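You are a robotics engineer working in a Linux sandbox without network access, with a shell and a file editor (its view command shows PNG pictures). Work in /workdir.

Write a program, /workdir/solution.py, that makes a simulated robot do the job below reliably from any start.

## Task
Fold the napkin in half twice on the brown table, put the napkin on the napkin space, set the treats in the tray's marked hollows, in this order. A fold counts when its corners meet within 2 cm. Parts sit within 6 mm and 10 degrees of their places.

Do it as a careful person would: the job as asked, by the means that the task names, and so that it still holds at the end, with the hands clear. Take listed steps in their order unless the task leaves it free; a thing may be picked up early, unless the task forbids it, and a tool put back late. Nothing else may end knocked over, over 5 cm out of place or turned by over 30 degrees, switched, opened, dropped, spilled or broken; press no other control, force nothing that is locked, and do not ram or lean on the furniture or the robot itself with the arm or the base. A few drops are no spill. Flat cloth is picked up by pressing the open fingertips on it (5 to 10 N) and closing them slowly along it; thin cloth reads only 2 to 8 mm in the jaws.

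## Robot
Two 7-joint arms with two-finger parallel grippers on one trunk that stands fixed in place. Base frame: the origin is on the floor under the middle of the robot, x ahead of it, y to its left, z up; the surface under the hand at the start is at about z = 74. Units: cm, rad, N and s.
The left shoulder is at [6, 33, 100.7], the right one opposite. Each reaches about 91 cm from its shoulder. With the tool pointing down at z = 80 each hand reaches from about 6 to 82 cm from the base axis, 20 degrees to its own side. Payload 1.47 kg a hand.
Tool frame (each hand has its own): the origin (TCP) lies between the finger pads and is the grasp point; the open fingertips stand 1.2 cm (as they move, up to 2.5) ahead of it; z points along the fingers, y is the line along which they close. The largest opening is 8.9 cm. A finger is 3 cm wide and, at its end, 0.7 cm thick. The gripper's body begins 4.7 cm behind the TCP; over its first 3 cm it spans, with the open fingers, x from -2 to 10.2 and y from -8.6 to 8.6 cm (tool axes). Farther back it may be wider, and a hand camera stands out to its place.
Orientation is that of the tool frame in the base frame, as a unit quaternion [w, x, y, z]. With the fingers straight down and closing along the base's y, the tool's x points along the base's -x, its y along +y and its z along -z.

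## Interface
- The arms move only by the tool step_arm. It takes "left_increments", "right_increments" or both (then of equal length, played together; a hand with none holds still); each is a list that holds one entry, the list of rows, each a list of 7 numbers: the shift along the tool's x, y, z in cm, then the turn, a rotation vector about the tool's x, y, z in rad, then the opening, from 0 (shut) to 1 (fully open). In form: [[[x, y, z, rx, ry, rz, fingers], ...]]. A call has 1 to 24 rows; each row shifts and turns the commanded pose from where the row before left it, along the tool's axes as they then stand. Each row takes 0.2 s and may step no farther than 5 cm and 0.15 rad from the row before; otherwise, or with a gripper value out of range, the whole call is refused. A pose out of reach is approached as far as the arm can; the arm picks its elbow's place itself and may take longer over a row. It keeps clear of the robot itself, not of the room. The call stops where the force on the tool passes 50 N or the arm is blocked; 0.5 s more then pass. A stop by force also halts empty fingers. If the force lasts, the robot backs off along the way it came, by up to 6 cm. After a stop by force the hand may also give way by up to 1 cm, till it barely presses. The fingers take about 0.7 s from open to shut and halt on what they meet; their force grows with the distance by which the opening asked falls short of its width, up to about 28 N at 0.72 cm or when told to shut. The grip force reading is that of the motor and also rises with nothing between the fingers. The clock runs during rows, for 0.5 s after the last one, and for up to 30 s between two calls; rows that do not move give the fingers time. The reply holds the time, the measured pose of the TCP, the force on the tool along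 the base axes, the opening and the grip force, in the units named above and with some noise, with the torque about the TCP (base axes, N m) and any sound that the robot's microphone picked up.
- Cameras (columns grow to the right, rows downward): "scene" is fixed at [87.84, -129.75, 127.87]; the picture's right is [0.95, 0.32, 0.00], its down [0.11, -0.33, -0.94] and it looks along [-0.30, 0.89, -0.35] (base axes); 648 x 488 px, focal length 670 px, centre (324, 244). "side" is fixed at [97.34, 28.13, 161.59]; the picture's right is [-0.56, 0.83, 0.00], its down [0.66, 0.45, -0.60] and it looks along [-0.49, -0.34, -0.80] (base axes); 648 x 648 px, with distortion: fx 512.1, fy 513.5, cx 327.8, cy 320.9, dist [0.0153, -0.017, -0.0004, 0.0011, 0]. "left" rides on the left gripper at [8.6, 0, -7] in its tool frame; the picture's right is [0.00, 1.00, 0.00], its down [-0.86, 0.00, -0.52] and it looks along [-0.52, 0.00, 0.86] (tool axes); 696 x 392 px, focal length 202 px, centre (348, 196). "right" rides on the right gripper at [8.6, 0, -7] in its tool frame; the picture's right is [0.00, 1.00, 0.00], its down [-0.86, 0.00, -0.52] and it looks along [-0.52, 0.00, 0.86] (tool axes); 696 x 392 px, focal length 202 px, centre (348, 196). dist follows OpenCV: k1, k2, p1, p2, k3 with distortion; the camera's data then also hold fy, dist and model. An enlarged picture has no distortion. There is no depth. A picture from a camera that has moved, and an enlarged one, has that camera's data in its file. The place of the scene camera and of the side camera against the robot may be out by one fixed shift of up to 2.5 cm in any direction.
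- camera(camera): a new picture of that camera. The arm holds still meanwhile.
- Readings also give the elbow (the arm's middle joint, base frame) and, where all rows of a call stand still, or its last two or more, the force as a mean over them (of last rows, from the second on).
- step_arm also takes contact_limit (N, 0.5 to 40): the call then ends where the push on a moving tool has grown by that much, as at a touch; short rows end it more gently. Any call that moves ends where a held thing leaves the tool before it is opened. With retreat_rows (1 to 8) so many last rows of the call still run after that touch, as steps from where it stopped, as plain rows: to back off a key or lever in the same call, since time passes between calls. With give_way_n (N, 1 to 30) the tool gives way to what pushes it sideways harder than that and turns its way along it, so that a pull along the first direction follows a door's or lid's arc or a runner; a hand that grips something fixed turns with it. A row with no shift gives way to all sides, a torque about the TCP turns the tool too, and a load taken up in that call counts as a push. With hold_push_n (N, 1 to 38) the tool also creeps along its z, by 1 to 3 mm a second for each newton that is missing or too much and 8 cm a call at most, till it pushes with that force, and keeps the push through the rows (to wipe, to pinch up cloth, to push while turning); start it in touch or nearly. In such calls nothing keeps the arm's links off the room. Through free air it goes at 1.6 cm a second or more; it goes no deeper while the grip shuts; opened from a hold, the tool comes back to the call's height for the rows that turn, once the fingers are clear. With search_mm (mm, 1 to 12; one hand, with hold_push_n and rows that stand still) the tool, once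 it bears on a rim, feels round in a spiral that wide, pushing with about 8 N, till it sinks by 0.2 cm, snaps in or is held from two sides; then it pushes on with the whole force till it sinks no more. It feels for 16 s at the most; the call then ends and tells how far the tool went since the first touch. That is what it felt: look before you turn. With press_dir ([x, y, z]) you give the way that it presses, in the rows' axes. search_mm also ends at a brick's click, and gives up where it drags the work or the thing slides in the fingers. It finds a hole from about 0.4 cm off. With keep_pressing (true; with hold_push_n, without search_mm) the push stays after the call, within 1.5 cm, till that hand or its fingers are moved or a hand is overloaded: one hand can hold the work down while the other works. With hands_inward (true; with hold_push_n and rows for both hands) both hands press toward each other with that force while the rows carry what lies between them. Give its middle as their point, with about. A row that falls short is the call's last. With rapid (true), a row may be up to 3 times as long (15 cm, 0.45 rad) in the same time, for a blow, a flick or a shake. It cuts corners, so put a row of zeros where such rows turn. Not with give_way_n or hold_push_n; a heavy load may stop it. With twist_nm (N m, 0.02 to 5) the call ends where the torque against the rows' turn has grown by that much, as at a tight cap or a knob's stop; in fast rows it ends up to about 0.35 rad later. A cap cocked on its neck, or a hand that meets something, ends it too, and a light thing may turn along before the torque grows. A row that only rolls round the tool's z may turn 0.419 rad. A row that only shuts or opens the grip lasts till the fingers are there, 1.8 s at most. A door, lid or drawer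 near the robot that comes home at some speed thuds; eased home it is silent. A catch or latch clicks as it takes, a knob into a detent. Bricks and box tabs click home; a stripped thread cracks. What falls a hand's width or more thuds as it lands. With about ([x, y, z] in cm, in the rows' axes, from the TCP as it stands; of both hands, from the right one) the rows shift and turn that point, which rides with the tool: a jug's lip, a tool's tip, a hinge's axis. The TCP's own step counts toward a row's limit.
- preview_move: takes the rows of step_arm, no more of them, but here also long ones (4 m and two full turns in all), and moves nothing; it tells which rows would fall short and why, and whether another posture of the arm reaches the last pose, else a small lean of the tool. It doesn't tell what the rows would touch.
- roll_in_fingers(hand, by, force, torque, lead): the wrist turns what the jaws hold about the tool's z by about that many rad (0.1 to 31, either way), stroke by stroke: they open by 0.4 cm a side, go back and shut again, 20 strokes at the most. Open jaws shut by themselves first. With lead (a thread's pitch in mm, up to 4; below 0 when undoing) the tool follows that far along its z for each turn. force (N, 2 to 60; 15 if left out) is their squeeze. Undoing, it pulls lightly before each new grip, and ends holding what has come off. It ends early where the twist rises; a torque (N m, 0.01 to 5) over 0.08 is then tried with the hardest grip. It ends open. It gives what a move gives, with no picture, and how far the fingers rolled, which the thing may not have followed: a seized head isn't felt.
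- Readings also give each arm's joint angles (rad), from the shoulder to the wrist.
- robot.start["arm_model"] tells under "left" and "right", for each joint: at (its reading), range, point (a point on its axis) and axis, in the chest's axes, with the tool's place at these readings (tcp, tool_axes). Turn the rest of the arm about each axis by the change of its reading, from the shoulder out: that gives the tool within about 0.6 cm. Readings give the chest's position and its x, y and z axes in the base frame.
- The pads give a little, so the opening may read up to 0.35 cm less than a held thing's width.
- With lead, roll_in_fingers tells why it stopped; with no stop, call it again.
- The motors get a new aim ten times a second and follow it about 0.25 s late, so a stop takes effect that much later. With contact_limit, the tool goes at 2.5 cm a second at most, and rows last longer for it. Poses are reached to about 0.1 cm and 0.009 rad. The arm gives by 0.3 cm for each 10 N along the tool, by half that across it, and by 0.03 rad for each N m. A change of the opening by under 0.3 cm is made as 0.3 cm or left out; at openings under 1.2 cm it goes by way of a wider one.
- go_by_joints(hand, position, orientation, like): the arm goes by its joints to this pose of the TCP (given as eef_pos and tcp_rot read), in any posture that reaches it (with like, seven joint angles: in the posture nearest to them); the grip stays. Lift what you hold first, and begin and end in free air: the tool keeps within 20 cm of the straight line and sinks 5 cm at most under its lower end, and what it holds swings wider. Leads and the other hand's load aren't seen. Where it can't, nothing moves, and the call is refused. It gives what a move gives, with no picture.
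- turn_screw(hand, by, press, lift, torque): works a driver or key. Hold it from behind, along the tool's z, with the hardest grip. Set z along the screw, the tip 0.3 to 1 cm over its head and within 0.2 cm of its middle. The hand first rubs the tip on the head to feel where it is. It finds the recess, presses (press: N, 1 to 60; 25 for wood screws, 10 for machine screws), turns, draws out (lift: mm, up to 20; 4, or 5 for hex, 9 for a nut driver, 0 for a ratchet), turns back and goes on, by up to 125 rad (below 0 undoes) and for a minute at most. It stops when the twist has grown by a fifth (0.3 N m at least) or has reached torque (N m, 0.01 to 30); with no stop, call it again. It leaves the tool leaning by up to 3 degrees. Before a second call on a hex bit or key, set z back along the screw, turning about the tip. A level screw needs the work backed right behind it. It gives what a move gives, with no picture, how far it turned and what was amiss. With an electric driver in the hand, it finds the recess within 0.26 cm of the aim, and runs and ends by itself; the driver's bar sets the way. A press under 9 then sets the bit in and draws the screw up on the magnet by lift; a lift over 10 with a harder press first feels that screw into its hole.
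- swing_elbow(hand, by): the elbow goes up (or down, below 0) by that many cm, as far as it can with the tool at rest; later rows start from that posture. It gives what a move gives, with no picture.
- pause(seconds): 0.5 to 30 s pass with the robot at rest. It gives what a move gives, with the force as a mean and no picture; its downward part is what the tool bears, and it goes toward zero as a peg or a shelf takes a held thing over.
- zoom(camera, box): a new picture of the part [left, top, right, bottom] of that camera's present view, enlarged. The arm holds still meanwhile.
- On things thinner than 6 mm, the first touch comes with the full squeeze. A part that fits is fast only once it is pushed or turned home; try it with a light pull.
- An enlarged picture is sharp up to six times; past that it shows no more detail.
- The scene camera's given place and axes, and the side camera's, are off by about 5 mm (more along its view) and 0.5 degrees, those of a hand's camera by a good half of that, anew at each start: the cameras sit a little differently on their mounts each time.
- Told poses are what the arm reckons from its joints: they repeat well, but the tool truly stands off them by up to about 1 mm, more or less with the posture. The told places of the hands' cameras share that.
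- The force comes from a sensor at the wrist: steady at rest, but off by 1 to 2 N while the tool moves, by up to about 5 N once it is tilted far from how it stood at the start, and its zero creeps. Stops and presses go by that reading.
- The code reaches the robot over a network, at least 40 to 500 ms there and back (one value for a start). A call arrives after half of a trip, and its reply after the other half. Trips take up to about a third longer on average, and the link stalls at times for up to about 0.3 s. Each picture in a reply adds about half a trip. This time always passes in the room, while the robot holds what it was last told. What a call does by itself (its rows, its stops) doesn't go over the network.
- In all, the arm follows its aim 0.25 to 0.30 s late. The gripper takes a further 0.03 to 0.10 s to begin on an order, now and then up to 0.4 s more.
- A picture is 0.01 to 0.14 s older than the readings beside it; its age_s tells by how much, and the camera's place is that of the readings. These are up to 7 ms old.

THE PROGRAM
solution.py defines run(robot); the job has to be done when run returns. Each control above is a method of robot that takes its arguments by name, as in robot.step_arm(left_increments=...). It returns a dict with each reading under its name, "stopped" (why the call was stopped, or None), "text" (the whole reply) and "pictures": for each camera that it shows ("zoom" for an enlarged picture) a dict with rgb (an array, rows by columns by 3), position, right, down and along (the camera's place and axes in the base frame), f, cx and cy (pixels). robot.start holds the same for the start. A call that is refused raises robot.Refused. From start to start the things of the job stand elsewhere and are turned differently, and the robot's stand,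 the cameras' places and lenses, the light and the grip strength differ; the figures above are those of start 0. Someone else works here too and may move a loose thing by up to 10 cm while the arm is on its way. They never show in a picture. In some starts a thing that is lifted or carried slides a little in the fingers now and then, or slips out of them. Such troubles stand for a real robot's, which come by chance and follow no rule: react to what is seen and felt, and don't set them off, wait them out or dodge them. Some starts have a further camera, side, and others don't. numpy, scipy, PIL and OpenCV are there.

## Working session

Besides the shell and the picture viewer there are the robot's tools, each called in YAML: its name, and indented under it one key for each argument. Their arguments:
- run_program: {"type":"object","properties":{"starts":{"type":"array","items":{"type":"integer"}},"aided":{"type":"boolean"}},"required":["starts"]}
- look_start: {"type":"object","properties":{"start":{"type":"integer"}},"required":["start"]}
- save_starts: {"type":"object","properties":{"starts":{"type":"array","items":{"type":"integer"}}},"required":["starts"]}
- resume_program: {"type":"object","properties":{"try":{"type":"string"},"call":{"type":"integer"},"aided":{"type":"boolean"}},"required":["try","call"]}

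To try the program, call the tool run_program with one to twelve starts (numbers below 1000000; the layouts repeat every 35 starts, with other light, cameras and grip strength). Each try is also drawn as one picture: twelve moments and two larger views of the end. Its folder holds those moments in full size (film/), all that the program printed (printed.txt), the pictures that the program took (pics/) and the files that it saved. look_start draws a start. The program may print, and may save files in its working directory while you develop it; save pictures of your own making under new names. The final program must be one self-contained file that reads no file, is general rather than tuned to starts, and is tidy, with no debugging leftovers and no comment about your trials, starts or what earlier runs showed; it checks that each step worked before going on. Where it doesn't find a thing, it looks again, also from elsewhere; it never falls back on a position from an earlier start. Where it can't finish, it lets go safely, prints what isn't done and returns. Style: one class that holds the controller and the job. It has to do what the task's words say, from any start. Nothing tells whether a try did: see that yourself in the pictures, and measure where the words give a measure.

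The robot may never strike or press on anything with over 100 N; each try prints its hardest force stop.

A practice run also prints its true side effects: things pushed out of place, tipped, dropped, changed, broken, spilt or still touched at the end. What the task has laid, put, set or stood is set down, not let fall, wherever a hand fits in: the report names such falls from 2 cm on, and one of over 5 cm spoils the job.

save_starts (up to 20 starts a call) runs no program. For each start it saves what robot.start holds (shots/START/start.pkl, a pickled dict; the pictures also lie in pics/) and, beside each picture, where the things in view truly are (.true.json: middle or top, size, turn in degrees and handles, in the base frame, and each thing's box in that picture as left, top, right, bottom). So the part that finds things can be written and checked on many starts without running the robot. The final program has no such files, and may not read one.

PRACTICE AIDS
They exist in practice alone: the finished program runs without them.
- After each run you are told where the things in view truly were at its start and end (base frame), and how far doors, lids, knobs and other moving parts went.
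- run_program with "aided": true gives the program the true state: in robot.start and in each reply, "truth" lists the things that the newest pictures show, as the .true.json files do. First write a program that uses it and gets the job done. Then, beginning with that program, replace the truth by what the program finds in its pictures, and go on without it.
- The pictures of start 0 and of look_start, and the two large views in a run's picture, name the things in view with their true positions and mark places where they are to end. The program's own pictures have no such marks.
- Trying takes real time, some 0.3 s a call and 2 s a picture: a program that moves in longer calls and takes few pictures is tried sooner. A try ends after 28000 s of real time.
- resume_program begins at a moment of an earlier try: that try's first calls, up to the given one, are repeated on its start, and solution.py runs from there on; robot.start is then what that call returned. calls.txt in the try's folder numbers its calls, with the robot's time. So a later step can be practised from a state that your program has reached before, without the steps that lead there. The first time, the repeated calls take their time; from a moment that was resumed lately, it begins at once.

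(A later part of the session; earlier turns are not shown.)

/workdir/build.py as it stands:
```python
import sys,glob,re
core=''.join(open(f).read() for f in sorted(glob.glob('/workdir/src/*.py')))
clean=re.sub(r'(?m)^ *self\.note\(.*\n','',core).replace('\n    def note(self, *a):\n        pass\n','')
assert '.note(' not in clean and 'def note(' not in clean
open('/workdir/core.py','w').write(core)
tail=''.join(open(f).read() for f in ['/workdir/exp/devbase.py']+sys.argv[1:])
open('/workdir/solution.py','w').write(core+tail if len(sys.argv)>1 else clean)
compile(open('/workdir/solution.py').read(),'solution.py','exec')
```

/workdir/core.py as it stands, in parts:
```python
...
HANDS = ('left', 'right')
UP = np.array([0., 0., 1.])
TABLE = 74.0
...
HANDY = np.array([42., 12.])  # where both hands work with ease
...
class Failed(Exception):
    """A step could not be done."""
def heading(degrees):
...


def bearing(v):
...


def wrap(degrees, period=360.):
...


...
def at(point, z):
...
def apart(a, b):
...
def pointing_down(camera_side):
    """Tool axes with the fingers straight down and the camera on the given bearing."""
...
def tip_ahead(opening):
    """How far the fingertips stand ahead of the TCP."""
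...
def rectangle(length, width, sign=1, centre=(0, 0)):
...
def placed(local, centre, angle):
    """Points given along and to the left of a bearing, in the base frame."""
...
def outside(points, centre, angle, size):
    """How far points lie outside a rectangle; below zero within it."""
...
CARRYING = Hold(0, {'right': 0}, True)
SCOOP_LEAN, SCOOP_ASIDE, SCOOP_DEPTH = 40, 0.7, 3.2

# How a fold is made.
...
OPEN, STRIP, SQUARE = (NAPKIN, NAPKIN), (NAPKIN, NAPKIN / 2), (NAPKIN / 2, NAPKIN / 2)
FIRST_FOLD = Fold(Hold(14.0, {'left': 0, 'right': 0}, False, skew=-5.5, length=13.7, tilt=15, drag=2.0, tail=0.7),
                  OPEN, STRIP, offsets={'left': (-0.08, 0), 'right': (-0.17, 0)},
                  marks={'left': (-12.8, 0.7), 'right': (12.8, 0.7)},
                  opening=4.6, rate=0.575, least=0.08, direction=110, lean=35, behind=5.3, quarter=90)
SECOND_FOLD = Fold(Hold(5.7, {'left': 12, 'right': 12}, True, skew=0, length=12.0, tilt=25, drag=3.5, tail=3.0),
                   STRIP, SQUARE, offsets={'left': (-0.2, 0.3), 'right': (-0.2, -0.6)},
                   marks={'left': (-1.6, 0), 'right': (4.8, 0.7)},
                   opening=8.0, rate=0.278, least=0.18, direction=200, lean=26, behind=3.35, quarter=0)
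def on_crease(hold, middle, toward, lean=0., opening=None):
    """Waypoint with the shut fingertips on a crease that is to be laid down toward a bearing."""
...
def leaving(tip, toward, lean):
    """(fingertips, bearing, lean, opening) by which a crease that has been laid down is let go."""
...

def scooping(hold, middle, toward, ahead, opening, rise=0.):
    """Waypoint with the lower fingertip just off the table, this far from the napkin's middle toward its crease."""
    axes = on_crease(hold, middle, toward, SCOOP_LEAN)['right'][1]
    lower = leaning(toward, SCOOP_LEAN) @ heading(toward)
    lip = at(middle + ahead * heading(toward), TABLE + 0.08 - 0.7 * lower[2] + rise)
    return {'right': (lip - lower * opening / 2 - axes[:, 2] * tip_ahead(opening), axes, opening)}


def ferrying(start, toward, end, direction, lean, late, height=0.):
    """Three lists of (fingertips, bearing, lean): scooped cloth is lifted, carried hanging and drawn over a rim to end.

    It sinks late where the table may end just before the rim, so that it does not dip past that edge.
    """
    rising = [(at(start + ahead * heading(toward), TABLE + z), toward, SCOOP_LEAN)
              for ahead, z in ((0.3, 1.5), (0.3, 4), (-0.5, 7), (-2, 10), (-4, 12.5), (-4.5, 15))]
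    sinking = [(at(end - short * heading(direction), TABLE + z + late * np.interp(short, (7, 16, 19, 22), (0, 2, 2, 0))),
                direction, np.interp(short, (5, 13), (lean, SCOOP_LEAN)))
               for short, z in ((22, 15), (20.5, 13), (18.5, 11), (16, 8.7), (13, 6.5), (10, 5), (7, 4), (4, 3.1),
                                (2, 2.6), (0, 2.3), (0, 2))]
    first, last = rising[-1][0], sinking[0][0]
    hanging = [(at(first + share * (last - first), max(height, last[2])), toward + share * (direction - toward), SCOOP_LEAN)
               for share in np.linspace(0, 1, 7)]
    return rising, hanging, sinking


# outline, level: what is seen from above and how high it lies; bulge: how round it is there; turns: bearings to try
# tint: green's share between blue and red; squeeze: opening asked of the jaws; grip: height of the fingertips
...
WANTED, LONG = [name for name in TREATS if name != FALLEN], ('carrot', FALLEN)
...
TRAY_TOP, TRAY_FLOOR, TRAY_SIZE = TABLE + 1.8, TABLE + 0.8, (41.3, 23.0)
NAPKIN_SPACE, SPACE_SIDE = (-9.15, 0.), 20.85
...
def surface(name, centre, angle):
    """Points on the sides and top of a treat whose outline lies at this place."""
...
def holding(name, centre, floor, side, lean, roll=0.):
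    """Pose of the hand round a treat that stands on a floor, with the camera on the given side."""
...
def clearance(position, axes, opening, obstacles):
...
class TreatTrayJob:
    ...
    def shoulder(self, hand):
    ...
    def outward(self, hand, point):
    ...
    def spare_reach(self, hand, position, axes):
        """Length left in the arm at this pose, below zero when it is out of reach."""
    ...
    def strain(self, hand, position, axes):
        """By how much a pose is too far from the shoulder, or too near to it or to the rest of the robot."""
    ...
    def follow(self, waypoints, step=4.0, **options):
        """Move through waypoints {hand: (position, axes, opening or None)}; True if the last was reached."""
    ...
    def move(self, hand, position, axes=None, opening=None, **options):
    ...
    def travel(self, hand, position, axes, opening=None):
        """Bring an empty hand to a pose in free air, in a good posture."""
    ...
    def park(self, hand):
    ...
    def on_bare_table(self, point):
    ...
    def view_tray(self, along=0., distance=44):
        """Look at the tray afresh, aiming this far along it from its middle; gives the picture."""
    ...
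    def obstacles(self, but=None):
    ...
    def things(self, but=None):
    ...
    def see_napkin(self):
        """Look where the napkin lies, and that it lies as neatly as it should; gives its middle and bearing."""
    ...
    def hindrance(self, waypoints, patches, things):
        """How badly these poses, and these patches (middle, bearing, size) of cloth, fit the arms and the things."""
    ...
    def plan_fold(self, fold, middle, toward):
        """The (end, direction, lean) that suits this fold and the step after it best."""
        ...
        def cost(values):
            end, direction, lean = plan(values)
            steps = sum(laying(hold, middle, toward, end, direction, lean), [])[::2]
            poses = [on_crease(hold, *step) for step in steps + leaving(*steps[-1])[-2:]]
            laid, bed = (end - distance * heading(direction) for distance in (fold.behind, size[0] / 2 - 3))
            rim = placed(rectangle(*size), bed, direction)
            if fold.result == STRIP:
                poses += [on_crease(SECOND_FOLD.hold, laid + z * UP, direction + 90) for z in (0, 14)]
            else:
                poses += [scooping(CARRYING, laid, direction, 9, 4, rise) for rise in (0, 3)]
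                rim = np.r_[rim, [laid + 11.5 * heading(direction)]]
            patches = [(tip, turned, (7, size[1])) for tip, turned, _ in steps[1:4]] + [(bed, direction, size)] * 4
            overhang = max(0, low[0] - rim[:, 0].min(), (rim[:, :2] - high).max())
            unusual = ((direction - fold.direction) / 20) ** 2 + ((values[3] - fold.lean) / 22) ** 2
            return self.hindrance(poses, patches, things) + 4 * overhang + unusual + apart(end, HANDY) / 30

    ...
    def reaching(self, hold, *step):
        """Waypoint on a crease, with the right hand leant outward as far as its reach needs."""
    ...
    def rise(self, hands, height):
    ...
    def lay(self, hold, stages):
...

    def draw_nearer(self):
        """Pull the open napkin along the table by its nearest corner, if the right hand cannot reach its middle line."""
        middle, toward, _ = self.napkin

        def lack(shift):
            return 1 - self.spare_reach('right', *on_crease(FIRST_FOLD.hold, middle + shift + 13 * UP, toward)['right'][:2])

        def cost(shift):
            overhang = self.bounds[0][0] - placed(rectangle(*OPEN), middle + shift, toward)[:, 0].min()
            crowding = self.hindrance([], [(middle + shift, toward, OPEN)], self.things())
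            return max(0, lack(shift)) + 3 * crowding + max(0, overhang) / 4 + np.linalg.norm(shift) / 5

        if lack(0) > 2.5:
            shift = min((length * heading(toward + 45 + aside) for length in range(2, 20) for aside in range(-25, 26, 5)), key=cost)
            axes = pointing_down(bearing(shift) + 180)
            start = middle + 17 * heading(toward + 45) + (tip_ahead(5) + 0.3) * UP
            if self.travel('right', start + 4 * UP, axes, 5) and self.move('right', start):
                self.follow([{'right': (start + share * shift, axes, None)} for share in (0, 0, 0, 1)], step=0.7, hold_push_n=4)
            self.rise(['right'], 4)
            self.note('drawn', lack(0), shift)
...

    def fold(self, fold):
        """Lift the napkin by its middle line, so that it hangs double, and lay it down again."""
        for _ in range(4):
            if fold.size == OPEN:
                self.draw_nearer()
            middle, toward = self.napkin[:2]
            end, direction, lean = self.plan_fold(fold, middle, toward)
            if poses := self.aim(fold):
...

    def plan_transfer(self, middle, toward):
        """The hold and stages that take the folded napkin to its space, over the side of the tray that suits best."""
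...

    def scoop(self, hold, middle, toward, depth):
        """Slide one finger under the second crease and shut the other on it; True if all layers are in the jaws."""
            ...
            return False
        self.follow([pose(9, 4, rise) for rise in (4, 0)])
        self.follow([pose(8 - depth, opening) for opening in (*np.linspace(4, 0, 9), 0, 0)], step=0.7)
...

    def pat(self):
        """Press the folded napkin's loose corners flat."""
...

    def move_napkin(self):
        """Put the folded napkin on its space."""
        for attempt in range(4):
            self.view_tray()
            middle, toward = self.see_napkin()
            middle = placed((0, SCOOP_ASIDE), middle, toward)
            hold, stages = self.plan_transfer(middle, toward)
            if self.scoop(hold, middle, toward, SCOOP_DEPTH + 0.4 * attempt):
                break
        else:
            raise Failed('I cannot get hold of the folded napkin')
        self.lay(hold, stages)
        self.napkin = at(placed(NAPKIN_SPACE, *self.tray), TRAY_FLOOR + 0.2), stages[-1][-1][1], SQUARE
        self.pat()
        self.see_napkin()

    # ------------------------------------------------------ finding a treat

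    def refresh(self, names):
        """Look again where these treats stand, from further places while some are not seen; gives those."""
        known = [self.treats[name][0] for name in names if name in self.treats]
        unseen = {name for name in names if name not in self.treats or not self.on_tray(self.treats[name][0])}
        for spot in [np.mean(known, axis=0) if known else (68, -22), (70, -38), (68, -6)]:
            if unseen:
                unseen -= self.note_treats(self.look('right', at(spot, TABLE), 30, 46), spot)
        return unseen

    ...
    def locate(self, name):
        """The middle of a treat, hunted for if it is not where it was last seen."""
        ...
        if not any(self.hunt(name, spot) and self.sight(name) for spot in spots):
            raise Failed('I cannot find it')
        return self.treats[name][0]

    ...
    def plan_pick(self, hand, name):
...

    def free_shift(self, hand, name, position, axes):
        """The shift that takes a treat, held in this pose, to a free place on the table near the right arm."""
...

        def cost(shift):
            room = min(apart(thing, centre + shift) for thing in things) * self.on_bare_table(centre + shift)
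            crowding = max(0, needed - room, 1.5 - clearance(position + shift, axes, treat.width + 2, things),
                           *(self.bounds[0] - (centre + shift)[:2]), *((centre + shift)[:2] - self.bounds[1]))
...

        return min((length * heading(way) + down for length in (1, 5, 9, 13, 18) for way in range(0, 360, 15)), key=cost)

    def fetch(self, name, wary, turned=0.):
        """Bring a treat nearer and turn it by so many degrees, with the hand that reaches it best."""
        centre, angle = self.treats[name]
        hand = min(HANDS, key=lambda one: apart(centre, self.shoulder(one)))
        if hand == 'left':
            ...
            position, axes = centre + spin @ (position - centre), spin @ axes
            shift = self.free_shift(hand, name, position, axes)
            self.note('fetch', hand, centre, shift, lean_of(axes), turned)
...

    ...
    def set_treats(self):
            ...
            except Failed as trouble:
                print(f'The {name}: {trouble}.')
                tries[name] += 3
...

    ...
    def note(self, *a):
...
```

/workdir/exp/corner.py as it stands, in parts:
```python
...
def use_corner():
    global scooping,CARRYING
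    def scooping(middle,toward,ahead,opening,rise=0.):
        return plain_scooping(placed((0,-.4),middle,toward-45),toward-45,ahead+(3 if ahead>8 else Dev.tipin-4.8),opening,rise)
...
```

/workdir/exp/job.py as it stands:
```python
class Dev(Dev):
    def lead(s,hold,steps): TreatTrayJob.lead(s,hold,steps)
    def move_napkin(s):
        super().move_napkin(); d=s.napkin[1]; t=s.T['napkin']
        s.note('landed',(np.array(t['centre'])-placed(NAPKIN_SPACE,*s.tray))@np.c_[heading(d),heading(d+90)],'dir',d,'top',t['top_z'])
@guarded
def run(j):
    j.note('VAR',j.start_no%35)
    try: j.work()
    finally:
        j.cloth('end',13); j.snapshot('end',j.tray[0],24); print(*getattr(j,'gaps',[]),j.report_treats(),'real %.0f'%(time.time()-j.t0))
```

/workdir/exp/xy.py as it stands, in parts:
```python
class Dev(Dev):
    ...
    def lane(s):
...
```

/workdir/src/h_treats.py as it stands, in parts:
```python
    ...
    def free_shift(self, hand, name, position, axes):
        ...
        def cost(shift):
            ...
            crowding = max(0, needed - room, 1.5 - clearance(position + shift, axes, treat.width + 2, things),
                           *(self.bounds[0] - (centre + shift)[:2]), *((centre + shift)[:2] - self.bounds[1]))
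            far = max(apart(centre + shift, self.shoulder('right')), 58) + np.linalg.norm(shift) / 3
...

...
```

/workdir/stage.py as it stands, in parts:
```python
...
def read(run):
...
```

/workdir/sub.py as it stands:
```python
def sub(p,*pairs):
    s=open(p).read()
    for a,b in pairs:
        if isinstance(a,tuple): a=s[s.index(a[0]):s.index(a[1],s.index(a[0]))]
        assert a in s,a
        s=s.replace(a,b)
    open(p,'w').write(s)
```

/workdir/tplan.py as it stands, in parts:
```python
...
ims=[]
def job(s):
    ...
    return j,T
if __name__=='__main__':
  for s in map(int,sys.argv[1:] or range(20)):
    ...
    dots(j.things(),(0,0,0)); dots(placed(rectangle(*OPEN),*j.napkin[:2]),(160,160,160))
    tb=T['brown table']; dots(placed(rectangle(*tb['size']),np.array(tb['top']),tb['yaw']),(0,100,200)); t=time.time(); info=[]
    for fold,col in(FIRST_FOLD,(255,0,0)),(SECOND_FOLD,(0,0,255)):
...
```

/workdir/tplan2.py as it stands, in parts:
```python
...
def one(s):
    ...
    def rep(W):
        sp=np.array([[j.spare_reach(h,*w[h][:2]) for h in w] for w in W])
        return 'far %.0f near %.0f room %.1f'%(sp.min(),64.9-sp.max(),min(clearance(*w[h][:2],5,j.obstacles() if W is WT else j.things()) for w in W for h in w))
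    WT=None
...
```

```bash
cd /workdir && cp -r src src_v1 && cat > /tmp/e.py <<'E'
from sub import sub
sub('src/a_head.py',
(("def ferrying(","# outline, level:"),'''def drawing(start, toward, end, direction):
    """(fingertips, bearing, lean) by which scooped cloth is drawn low along the table and over the tray's rim."""
    length, steps = apart(start, end), []
    for rest in np.linspace(length - 0.3, 0, 16):
        height = np.interp(rest, (0, 2, 9, length - 9, length - 3), (2.3, 2.6, 3.5, 3.5, 1.5))
        steps.append((at(end + (start - end) * rest / length, TABLE + height),
                      direction + (toward - direction) * rest / length, np.interp(rest, (5, 13), (28, SCOOP_LEAN))))
    return steps + [(at(end, TABLE + 2), direction, 28)]


'''),
("SCOOP_LEAN, SCOOP_ASIDE, SCOOP_DEPTH = 40, 0.7, 3.2\n",'''SCOOP_LEAN, SCOOP_DEPTH = 40, 3.2
BULK = np.array([-1.0, 0.65])  # the folded napkin's middle, from that of its top layer's pattern
RUN_UP, TURNING_ROOM = 21, 25  # how far before the tray it is lined up, and the width that it needs there
'''))
sub('src/g_cloth.py',
('''            if fold.result == STRIP:
                poses += [on_crease(SECOND_FOLD.hold, laid + z * UP, direction + 90) for z in (0, 14)]
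            else:
                poses += [scooping(CARRYING, laid, direction, 9, 4, rise) for rise in (0, 3)]
                rim = np.r_[rim, [laid + 11.5 * heading(direction)]]
''','''            if fold.result == STRIP:
                poses += [on_crease(SECOND_FOLD.hold, laid + z * UP, direction + 90) for z in (0, 14)]
'''),
(("    def draw_nearer(self):","    def fold(self, fold):"),'''    def slide(self, spot, line, end, spin=0., opening=8.):
        """Press the open fingertips on the cloth at a spot, along a line, and slide it to end while turning it."""
        height, routes = (tip_ahead(opening) + 0.5) * UP, []
        for hand, flip in itertools.product(HANDS, (90, -90)):
            poses = [(spot + share * (end - spot) + height, pointing_down(line + flip + share * spin))
                     for share in np.linspace(0, 1, 2 + int(abs(spin) / 4))]
            cost = max(abs(wrap(bearing(axes[:, 0]) - self.outward(hand, position))) / 200 + self.strain(hand, position, axes)
                       + max(0, 1 - clearance(position, axes, opening, self.obstacles())) for position, axes in poses)
            routes.append((cost + 0.4 * (hand == 'left'), hand, poses))
        _, hand, poses = min(routes, key=lambda route: route[0])
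        self.note('slide', hand, _, spot, end - spot, spin)
        if hand == 'left':
            self.park('right')
        if self.travel(hand, poses[0][0] + 5 * UP, poses[0][1], opening) and self.move(hand, *poses[0], step=1.5):
            self.follow([{hand: (*pose, None)} for pose in poses[:1] * 3 + poses + poses[-1:]], step=0.8, hold_push_n=3.5)
        self.rise([hand], 5)
        if hand == 'left':
            self.park('left')

    def draw_nearer(self):
        """Pull the open napkin along the table by its nearest corner, if the right hand cannot reach its middle line."""
        middle, toward, _ = self.napkin

        def lack(shift):
            return 1 - self.spare_reach('right', *on_crease(FIRST_FOLD.hold, middle + shift + 13 * UP, toward)['right'][:2])

        def cost(shift):
            overhang = self.bounds[0][0] - placed(rectangle(*OPEN), middle + shift, toward)[:, 0].min()
            crowding = self.hindrance([], [(middle + shift, toward, OPEN)], self.things())
            return max(0, lack(shift)) + 3 * crowding + max(0, overhang) / 4 + np.linalg.norm(shift) / 5

        if lack(0) > 2.5:
            shift = min((length * heading(toward + 45 + aside) for length in range(2, 20) for aside in range(-25, 26, 5)), key=cost)
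            corner = middle + 17 * heading(toward + 45)
            self.slide(corner, bearing(shift) + 90, corner + shift, opening=5)
            self.napkin = middle + shift, toward, OPEN
            self.see_napkin()

'''),
('''            if fold.size == OPEN:
                self.draw_nearer()
''','''            if fold.size == OPEN:
                self.make_way()
                self.draw_nearer()
'''),
(("    def plan_transfer(self","    def scoop(self"),'''    def lane(self):
        """Place and bearing from which the folded napkin can be drawn straight over the tray's nearer end."""
        way = bearing(self.tray[0] - self.napkin[0]) % 360
        direction = way + wrap(self.tray[1] - way, 180)
        return at(self.tray[0] - (TRAY_SIZE[0] / 2 + RUN_UP) * heading(direction), TABLE), direction

    def make_way(self):
        """Set aside the treats that stand where the napkin has to pass."""
        place, direction = self.lane()
        start = self.napkin[0] if self.napkin[2] == SQUARE else at(HANDY, TABLE)
        patches = [((a + b) / 2, bearing(b - a), (apart(a, b) + TURNING_ROOM, TURNING_ROOM))
                   for a, b in ((start, place), (place, at(placed(NAPKIN_SPACE, *self.tray), TABLE)))]

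        def blocks(name):
            return name in self.treats and min(outside(surface(name, *self.treats[name]), *patch).min() for patch in patches) < 0

        for attempt, name in itertools.product(range(4), WANTED):
            if blocks(name):
                self.locate(name)
            if blocks(name):
                self.fetch(name, attempt < 2, avoid=patches + [self.napkin])
                self.locate(name)

    def shift_napkin(self, place, direction):
        """Slide the folded napkin to a place and bearing, with one fingertip holding its loose corners together."""
        middle, angle, _ = self.napkin
        spot = np.array([-2.2, 2.2])
        self.slide(placed(spot + BULK, middle, angle), angle + 135, placed(spot, place, direction), direction - angle)
        self.napkin = placed(-BULK, place, direction), direction, SQUARE
        self.see_napkin()

    def lies_at(self, place, direction, leeway):
        middle, angle, _ = self.napkin
        return apart(placed(BULK, middle, angle), place) < leeway and abs(angle - direction) < 6

'''),
(("    def scoop(self",'        self.follow([pose(9, 4, rise)'),'''    def scoop(self, middle, toward, depth):
        """Slide one finger under the second crease and shut the other on it; True if all layers are in the jaws."""
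        pose = functools.partial(scooping, middle, toward)
        if not self.travel('right', *pose(9, 4, 12)['right']):
            return False
'''))
s=open('src/g_cloth.py').read()
s=s[:s.index("    def pat(self):")]+'''    def move_napkin(self):
        """Line the folded napkin up before the tray, draw it onto its space and set it square there."""
        for attempt in range(5):
            self.view_tray()
            self.make_way()
            place, direction = self.lane()
            if not self.lies_at(place, direction, 2.5):
                self.shift_napkin(place, direction)
            middle, toward = placed((0, BULK[1]), *self.napkin[:2]), self.napkin[1]
            if self.lies_at(place, direction, 2.5) and self.scoop(middle, toward, SCOOP_DEPTH + 0.3 * attempt):
                break
            self.see_napkin()
        else:
            raise Failed('I cannot get hold of the folded napkin')
        space, lip = at(placed(NAPKIN_SPACE, *self.tray), TRAY_FLOOR + 0.2), 8 - SCOOP_DEPTH - 0.3 * attempt
        self.lay(CARRYING, [drawing(placed((lip, 0), middle, toward), toward, placed((lip + 0.7, 0), space, direction), direction)])
        self.napkin = placed(-BULK, space, direction), direction, SQUARE
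        self.see_napkin()
        for _ in range(3):
            self.shift_napkin(space, direction)
            if self.lies_at(space, direction, 0.4):
                break
        if not self.lies_at(space, direction, 2):
            raise Failed('The napkin does not lie on its space')

'''
open('src/g_cloth.py','w').write(s)
sub('src/a_head.py',
("def scooping(hold, middle,","def scooping(middle,"),
("axes = on_crease(hold, middle, toward, SCOOP_LEAN)","axes = on_crease(CARRYING, middle, toward, SCOOP_LEAN)"))
sub('src/h_treats.py',
("raise Failed('I cannot find it')","raise Failed(f'I cannot find the {name}')"),
("print(f'The {name}: {trouble}.')","print(f'{trouble}.')"),
("def free_shift(self, hand, name, position, axes):","def free_shift(self, hand, name, position, axes, avoid):"),
('''            room = min(apart(thing, centre + shift) for thing in things) * self.on_bare_table(centre + shift)
''','''            room = np.linalg.norm((things - centre - shift)[:, :2], axis=1).min() * self.on_bare_table(centre + shift)
            room = min([room] + [outside(centre + shift, *patch) + 1 for patch in avoid])
'''),
("for length in (1, 5, 9, 13, 18) for way in range(0, 360, 15)), key=cost)","for length in range(1, 30, 3) for way in range(0, 360, 10)), key=cost)"),
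("def fetch(self, name, wary, turned=0.):","def fetch(self, name, wary, turned=0., avoid=()):"),
("hand = min(HANDS, key=lambda one: apart(centre, self.shoulder(one)))","hand = min(HANDS, key=lambda one: max(apart(centre, self.shoulder(one)), 70) + (one == 'left'))"),
("self.free_shift(hand, name, position, axes)","self.free_shift(hand, name, position, axes, avoid)"))
E
python /tmp/e.py && python build.py exp/job.py && cat > tplan3.py <<'E'
import sys
import tplan, core as S, numpy as np, cv2
from core import *
from multiprocessing import Pool
def one(s):
    j,T=tplan.job(s); out=[]; j.note=lambda *a: out.append(a); info=[]
    im=np.full((400,400,3),255,'uint8'); px=lambda P:np.c_[200-np.array(P)[...,1].ravel()*3.2,400-(np.array(P)[...,0].ravel()-5)*3.2].astype(int)
    def dots(P,c):
        for p in px(P): cv2.circle(im,tuple(map(int,p)),1,c,-1)
    dots(j.things(),(0,0,0)); dots(placed(rectangle(*OPEN),*j.napkin[:2]),(160,160,160)); dots(placed(rectangle(SPACE_SIDE,SPACE_SIDE,1,NAPKIN_SPACE),*j.tray),(0,0,0))
    tb=T['brown table']; dots(placed(rectangle(*tb['size']),np.array(tb['top']),tb['yaw']),(0,100,200))
    for n,t in T.items():
        if 'card' in n: dots(placed(rectangle(*t['size'][:2]),np.array(t['centre']),t['yaw']),(200,0,200))
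    j.locate=j.park=j.rise=j.see_napkin=lambda *a:0
    j.travel=j.move=j.follow=lambda *a,**k:True
    def pick(h,name,wary):
        c,a=j.treats[name]; P=holding(name,c,TABLE,*j.plan_pick(h,name)[1:]); j.pose=lambda h:P; return True
    j.pick=pick
    def put(h,name,p,ax): pass
    j.put_down=put
    def way(col):
        old=dict(j.treats); j.make_way()
        for n in old:
            if apart(old[n][0],j.treats[n][0])>0: dots(surface(n,*j.treats[n]),col); dots(np.linspace(old[n][0],j.treats[n][0],8),col); info.append('%s*%d'%(n,sum(o[0]=='fetch' for o in out)))
    def rep(W):
        sp=np.array([[j.spare_reach(h,*w[h][:2]) for h in w] for w in W])
        return 'far %.0f near %.0f room %.1f'%(sp.min(),64.9-sp.max(),min(clearance(*w[h][:2],5,j.obstacles()) for w in W for h in w))
    way((0,160,0)); j.draw_nearer()
    for fold,col in(FIRST_FOLD,(255,0,0)),(SECOND_FOLD,(0,0,255)):
        middle,toward=j.napkin[:2]; hold=fold.hold; end,d,lean=j.plan_fold(fold,middle,toward)
        j.napkin=(end-fold.behind*heading(d),d+fold.quarter,fold.result); dots(placed(rectangle(*fold.result),*j.napkin[:2]),col)
        info.append('%.1f %s'%(out[-1][1],out[-1][2].round().astype(int)))
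    way((200,160,0)); p,d=j.lane(); j.shift_napkin(p,d); o=out[-1]; info.append('%s %.1f %s %.0f'%(o[1][0],o[2],o[4][:2].round().astype(int),o[5]))
    dots(placed(rectangle(*SQUARE),p,d),(0,160,0)); space=at(placed(NAPKIN_SPACE,*j.tray),75)
    st=drawing(placed((5.8,0),p,d),d,placed((5.5,0),space,d),d); info.append(rep([scooping(p,d,10,4,z) for z in(0,12)]+[j.reaching(CARRYING,*x) for x in st+leaving(*st[-1])]))
    j.shift_napkin(space,d); j.shift_napkin(space,d); o=out[-1]; info.append('%s %.1f'%(o[1][0],o[2]))
    cv2.putText(im,str(s),(4,102),0,.8,(0,0,0),2)
    return im[80:],' | '.join([str(s)]+info)
if __name__=='__main__':
    R=Pool(2).map(one,list(map(int,sys.argv[1:])) or range(32)); ims=[r[0] for r in R]
    for r in R: print(r[1])
    ims+=[ims[0]*0]*(-len(ims)%16)
    for k in range(0,len(ims),16): cv2.imwrite('v/m%d.png'%(k//16),np.vstack([np.hstack(ims[i:i+4]) for i in range(k,k+16,4)]))
E
time python tplan3.py
```

```text
0 | carrot*1 | 0.3 [ 50  17 110  36] | 0.2 [ 46   9 201  24] | r 0.4 [-2  4] 65 | far 25 near 33 room 7.2 | r 0.3
1 | pie*1 | 0.4 [ 51  19 113  35] | 0.2 [ 46   9 201  23] | r 0.4 [1 6] 63 | far 22 near 33 room 5.2 | r 0.4
2 | milk*1 | 0.5 [ 47  24 111  29] | 0.2 [ 48  11 201  22] | r 0.4 [-10  11] 66 | far 25 near 26 room 4.7 | r 0.4
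3 | 0.4 [ 48  21 112  35] | 0.2 [ 47   9 201  24] | r 0.4 [-9 10] 67 | far 26 near 28 room 6.2 | r 0.4
4 | 0.3 [ 47  19 109  34] | 0.2 [ 47   9 201  24] | r 0.4 [-10   8] 69 | far 29 near 28 room 8.4 | r 0.3
5 | carrot*1 | 1.8 [ 57  25 107  13] | 0.2 [ 46  10 199  20] | l 0.9 [ 1 12] 71 | far 17 near 39 room 7.2 | r 0.3
6 | pie*1 | 0.3 [ 47  19 108  34] | 0.2 [ 47   9 201  24] | r 0.4 [-12  10] 73 | far 27 near 30 room 5.5 | r 0.2
7 | 0.3 [ 49  17 112  35] | 0.2 [ 46   9 201  23] | r 0.4 [-9  5] 72 | far 29 near 31 room 8.3 | r 0.3
8 | 2.4 [ 46  30 114  18] | 0.3 [ 50  15 199  22] | r 0.4 [-14  12] 72 | far 22 near 29 room 9.4 | r 0.4
9 | 0.1 [ 45  11 109  34] | 0.2 [ 47   9 201  24] | r 0.4 [-11   1] 69 | far 33 near 27 room 4.9 | r 0.3
10 | pie*2 | carrot*2 | 0.4 [ 52  16 110  35] | 0.2 [ 47   9 201  24] | r 0.4 [5 5] 60 | far 21 near 35 room 5.0 | r 0.4
11 | pie*1 | 0.4 [ 51  18 109  35] | 0.2 [ 46   9 201  24] | r 0.4 [-7  9] 71 | far 25 near 33 room 5.9 | r 0.3
12 | 20.9 [ 48  35 108   1] | 2.0 [ 43  23 182  10] | l 1.0 [-4 16] 89 | far 13 near 33 room 9.8 | r 0.4
13 | 0.2 [ 47  16 110  33] | 0.2 [ 47   9 201  25] | carrot*1 | r 0.4 [-11   5] 69 | far 31 near 27 room 3.7 | r 0.3
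14 | 0.3 [ 47  18 108  34] | 0.2 [ 46   9 201  24] | r 0.4 [-6  9] 66 | far 26 near 29 room 6.8 | r 0.4
15 | milk*1 | 0.1 [ 45  11 110  32] | 0.2 [ 46   8 200  24] | r 0.5 [-19 -10] 77 | far 30 near 22 room 3.6 | r 0.2
16 | 0.5 [ 49  24 114  32] | 0.2 [ 47  10 200  22] | carrot*1 | r 0.4 [-4 11] 64 | far 23 near 29 room 7.9 | r 0.4
17 | carrot*1 | 0.3 [ 49  15 111  35] | 0.2 [ 47   9 201  24] | r 0.4 [-8  4] 70 | far 29 near 31 room 6.7 | r 0.3
18 | 1.3 [ 46  31 119  20] | 0.3 [ 49  15 197  20] | carrot*1 | r 0.4 [-19  12] 78 | far 26 near 26 room 10.2 | r 0.4
19 | 0.2 [ 49  13 110  35] | 0.2 [ 46   9 201  24] | r 0.4 [-8  3] 70 | far 29 near 31 room 6.1 | r 0.3
20 | 0.3 [ 48  19 109  33] | 0.2 [ 46   9 201  24] | r 0.4 [-19   7] 73 | far 35 near 22 room 7.8 | r 0.3
21 | carrot*1 | 2.3 [ 53  28 110  12] | 0.6 [ 44  12 204  11] | l 0.8 [ 2 11] 63 | far 18 near 35 room 4.9 | r 0.3
22 | 1.6 [ 46  31 118  15] | 0.3 [ 49  15 198  20] | carrot*1 | r 0.4 [-13  12] 74 | far 23 near 29 room 6.4 | r 0.4
23 | 0.3 [ 49  18 109  35] | 0.2 [ 46   9 200  24] | r 0.4 [2 8] 65 | far 21 near 35 room 6.2 | r 0.3
24 | carrot*1 | 12.6 [ 52  32 104  -2] | 1.4 [ 45  20 182  14] | l 1.0 [-1 16] 92 | far 11 near 40 room 7.7 | r 0.4
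25 | 2.7 [ 45  34 112   8] | 0.6 [ 48  18 195  16] | r 0.4 [-15  13] 79 | far 21 near 29 room 8.0 | r 0.4
26 | 0.2 [ 47  16 109  33] | 0.2 [ 47   9 201  24] | carrot*1 | r 0.4 [-15   5] 68 | far 34 near 22 room 6.0 | r 0.4
27 | milk*1 | 0.5 [ 49  24 115  32] | 0.2 [ 46   9 201  24] | carrot*2 | r 0.4 [-8  5] 71 | far 28 near 32 room 3.6 | r 0.3
28 | 0.3 [ 50  12 111  35] | 0.2 [ 47   9 200  24] | r 0.5 [-9 -5] 76 | far 26 near 32 room 6.6 | r 0.2
29 | 0.2 [ 49  14 110  35] | 0.2 [ 47   9 200  24] | r 0.4 [-10   4] 74 | far 29 near 32 room 7.4 | r 0.3
30 | 1.3 [ 45  28 117  18] | 0.2 [ 48  12 199  22] | carrot*1 | r 0.4 [-16  12] 75 | far 26 near 28 room 6.9 | r 0.4
31 | carrot*1 | 0.1 [ 46  12 110  35] | 0.2 [ 46   9 201  23] | r 0.4 [-7 -3] 66 | far 32 near 29 room 5.0 | r 0.3
real	0m43.669s
user	1m25.533s
sys	0m0.259s
```

View /workdir/v/m0.png

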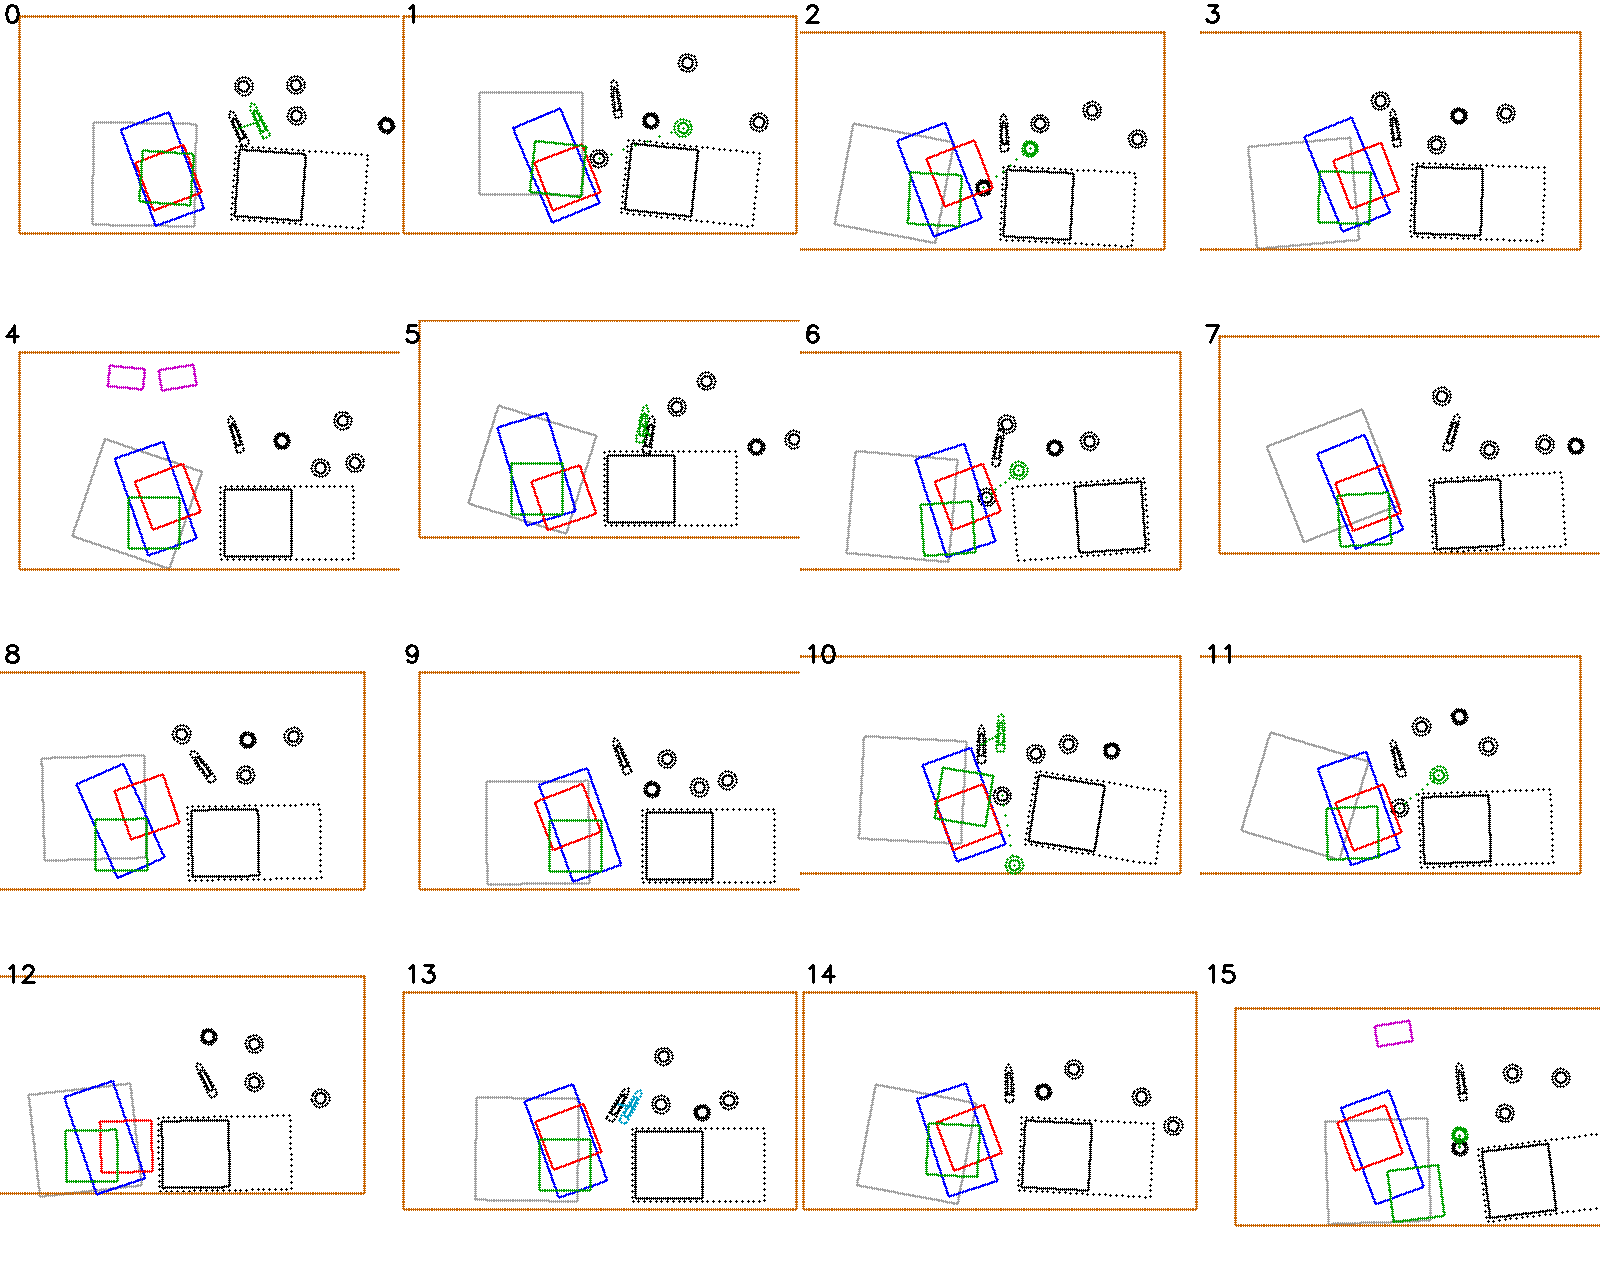

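View /workdir/v/m1.png

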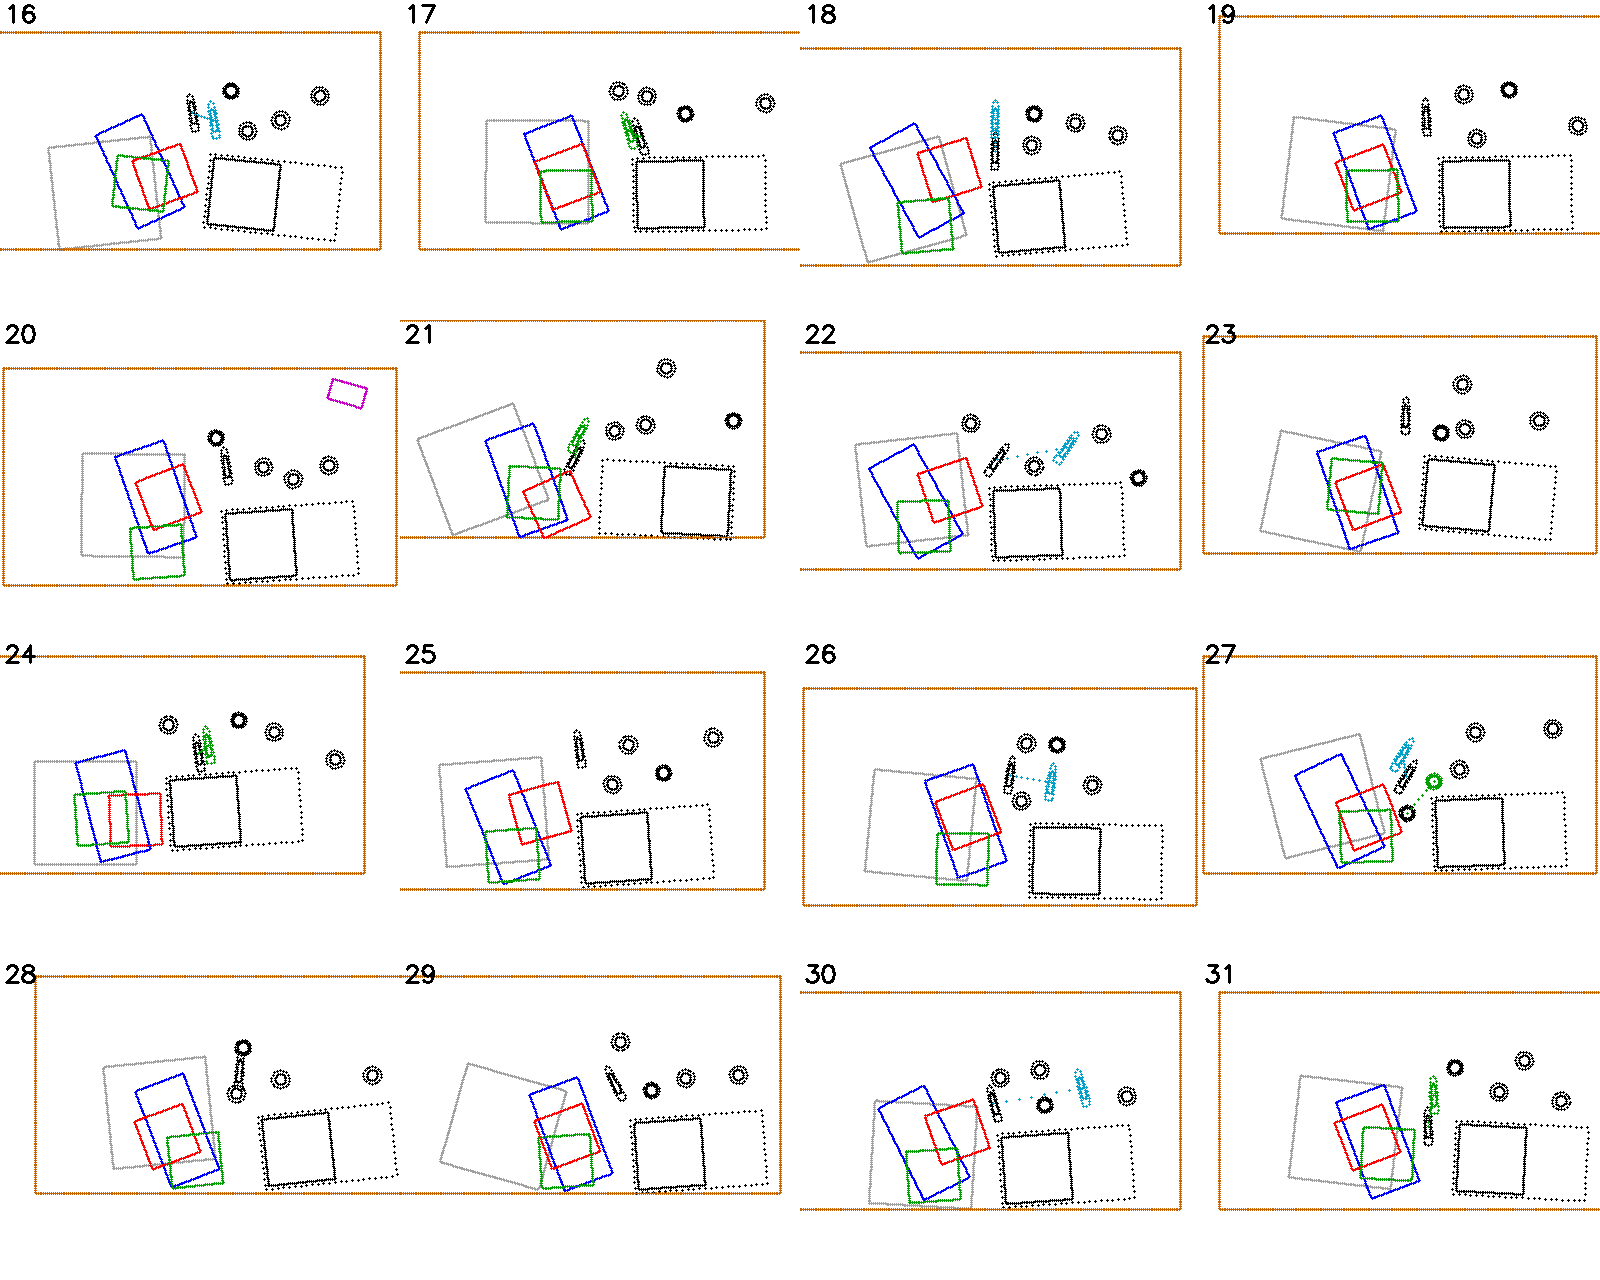

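```bash
cd /workdir && cat > /tmp/e.py <<'E'
from sub import sub
sub('src/a_head.py',
("RUN_UP, TURNING_ROOM = 21, 25  # how far before the tray it is lined up, and the width that it needs there","RUN_UP = 21  # how far before the tray it is lined up"))
sub('src/g_cloth.py',
(("    def make_way(self):","        for attempt, name in"),'''    def make_way(self):
        """Set aside the treats that stand where the folded napkin, or the hand that draws it, has to pass."""
        (place, direction), space = self.lane(), at(placed(NAPKIN_SPACE, *self.tray), TABLE)
        start, angle = self.napkin[:2] if self.napkin[2] == SQUARE else (at(HANDY, TABLE), SECOND_FOLD.direction)
        start = placed(BULK, start, angle)
        patches = [(start + share * (place - start), angle + share * (direction - angle), SQUARE)
                   for share in np.linspace(0.1, 1, 7)]
        patches.append(((place + space) / 2, direction, (apart(place, space) + 16, 17)))
        poses = [scooping(place, direction, ahead, 3, max(0, ahead - 10) / 4)['right'][:2] for ahead in range(6, 40, 3)]

        def blocks(name):
            points = surface(name, *self.treats[name]) if name in self.treats else np.zeros((0, 3))
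            return min([outside(points, *patch).min(initial=99) for patch in patches]
                       + [clearance(*pose, 3, points) for pose in poses]) < 1

'''))
sub('src/h_treats.py',
("[outside(centre + shift, *patch) + 1 for patch in avoid]","[outside(centre + shift, *patch) - 1.5 for patch in avoid]"),
("*(self.bounds[0] - (centre + shift)[:2])","*(self.bounds[0] + 6 - (centre + shift)[:2])"))
E
python /tmp/e.py && python build.py exp/job.py && python tplan3.py | grep '\*'
```

```text
1 | pie*1 | 0.4 [ 51  19 113  35] | 0.2 [ 46   9 201  23] | r 0.4 [1 6] 63 | far 22 near 33 room 5.2 | r 0.4
2 | milk*1 | 0.5 [ 47  24 111  29] | 0.2 [ 48  11 201  22] | r 0.4 [-10  11] 66 | far 25 near 26 room 4.7 | r 0.4
6 | pie*1 | 0.3 [ 47  19 108  34] | 0.2 [ 47   9 201  24] | r 0.4 [-12  10] 73 | far 27 near 30 room 5.5 | r 0.2
10 | pie*1 | 0.5 [ 52  22 114  34] | 0.3 [ 48  13 201  21] | r 0.4 [3 1] 60 | far 21 near 35 room 5.0 | r 0.4
11 | pie*1 | 0.4 [ 51  18 109  35] | 0.2 [ 46   9 201  24] | r 0.4 [-7  9] 71 | far 25 near 33 room 5.9 | r 0.3
15 | milk*1 | 0.1 [ 45  11 110  32] | 0.2 [ 46   8 200  24] | r 0.5 [-19 -10] 77 | far 30 near 22 room 3.6 | r 0.2
21 | carrot*1 | 2.3 [ 53  28 110  12] | 0.6 [ 44  12 204  11] | l 0.8 [ 2 11] 63 | far 18 near 35 room 4.9 | r 0.3
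27 | milk*1 | 0.5 [ 49  24 115  32] | 0.2 [ 47  11 201  22] | r 0.4 [-9  2] 71 | far 28 near 32 room 2.3 | r 0.3
31 | carrot*1 | 0.1 [ 46  12 110  35] | 0.2 [ 46   9 201  23] | r 0.4 [-7 -3] 66 | far 32 near 29 room 5.0 | r 0.3
```

```bash
cd /workdir && python tplan3.py 1 2 6 10 11 15 21 27 31 26 12 24 >/dev/null; python -c "
import cv2; im=cv2.imread('v/m0.png')[:960]; cv2.imwrite('v/m.png',cv2.resize(im,None,fx=.8,fy=.8,interpolation=cv2.INTER_AREA))"
```

```text
(no output)
```

View /workdir/v/m.png

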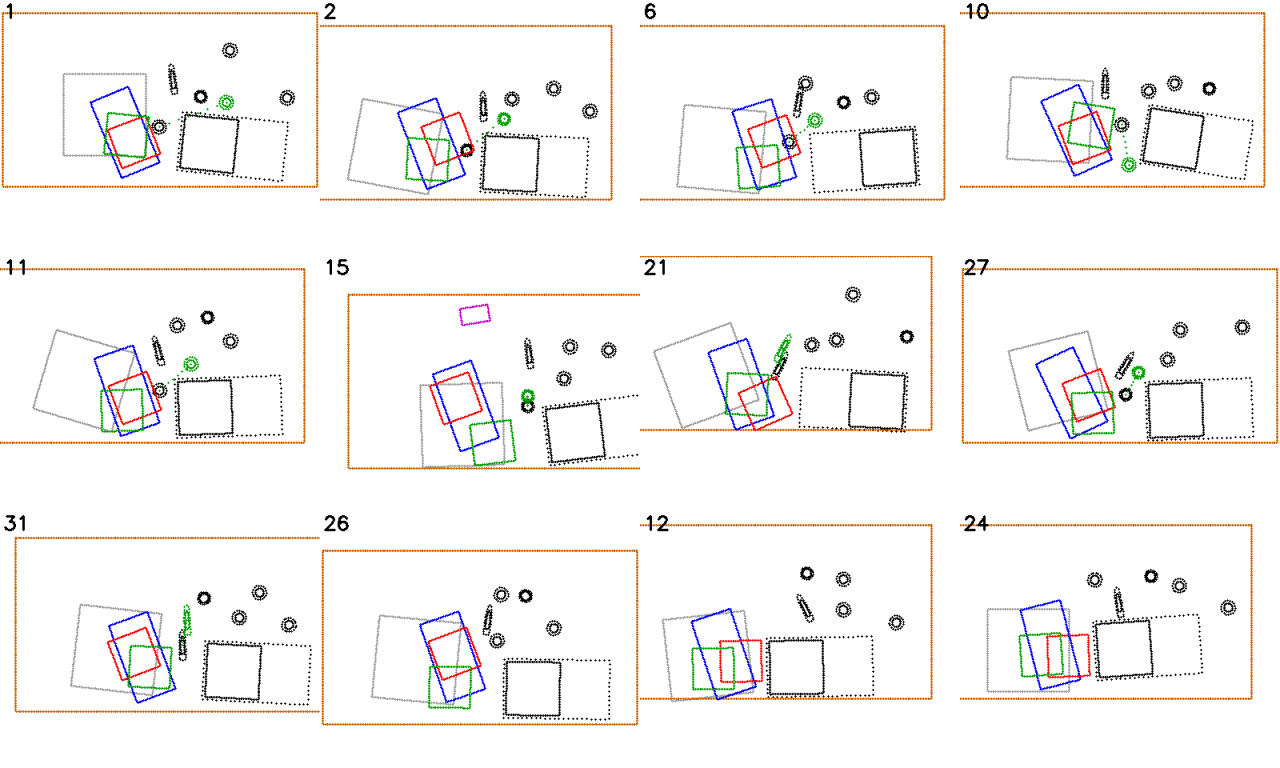

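```bash
cd /workdir && cat > /tmp/e.py <<'E'
from sub import sub
sub('src/g_cloth.py',("avoid=patches + [self.napkin])","avoid=patches + [self.napkin, (at(HANDY, TABLE), 0, (32, 44))])"))
E
python /tmp/e.py && python build.py exp/job.py && python tplan3.py 1 2 6 10 11 15 21 27 31 | cut -c1-70
```

```text
1 | pie*1 | 0.4 [ 51  19 113  35] | 0.2 [ 46   9 201  23] | r 0.4 [1 6
2 | milk*1 | 0.5 [ 47  24 111  29] | 0.2 [ 48  12 200  22] | r 0.4 [-1
6 | pie*1 | 0.3 [ 47  19 108  34] | 0.2 [ 47   9 201  24] | r 0.4 [-12
10 | pie*1 | 0.5 [ 51  22 114  34] | 0.2 [ 47  10 201  24] | r 0.4 [4 
11 | pie*1 | 0.4 [ 51  18 109  35] | 0.2 [ 46   9 201  24] | r 0.4 [-7
15 | milk*1 | 0.1 [ 45  11 110  32] | 0.2 [ 46   8 200  24] | r 0.5 [-
21 | carrot*1 | 2.3 [ 53  28 110  12] | 0.6 [ 44  12 204  11] | l 0.8 
27 | milk*1 | 0.5 [ 49  24 115  32] | 0.2 [ 46   9 201  24] | r 0.4 [-
31 | carrot*1 | 0.1 [ 46  12 110  35] | 0.2 [ 47   9 201  24] | r 0.4 
```

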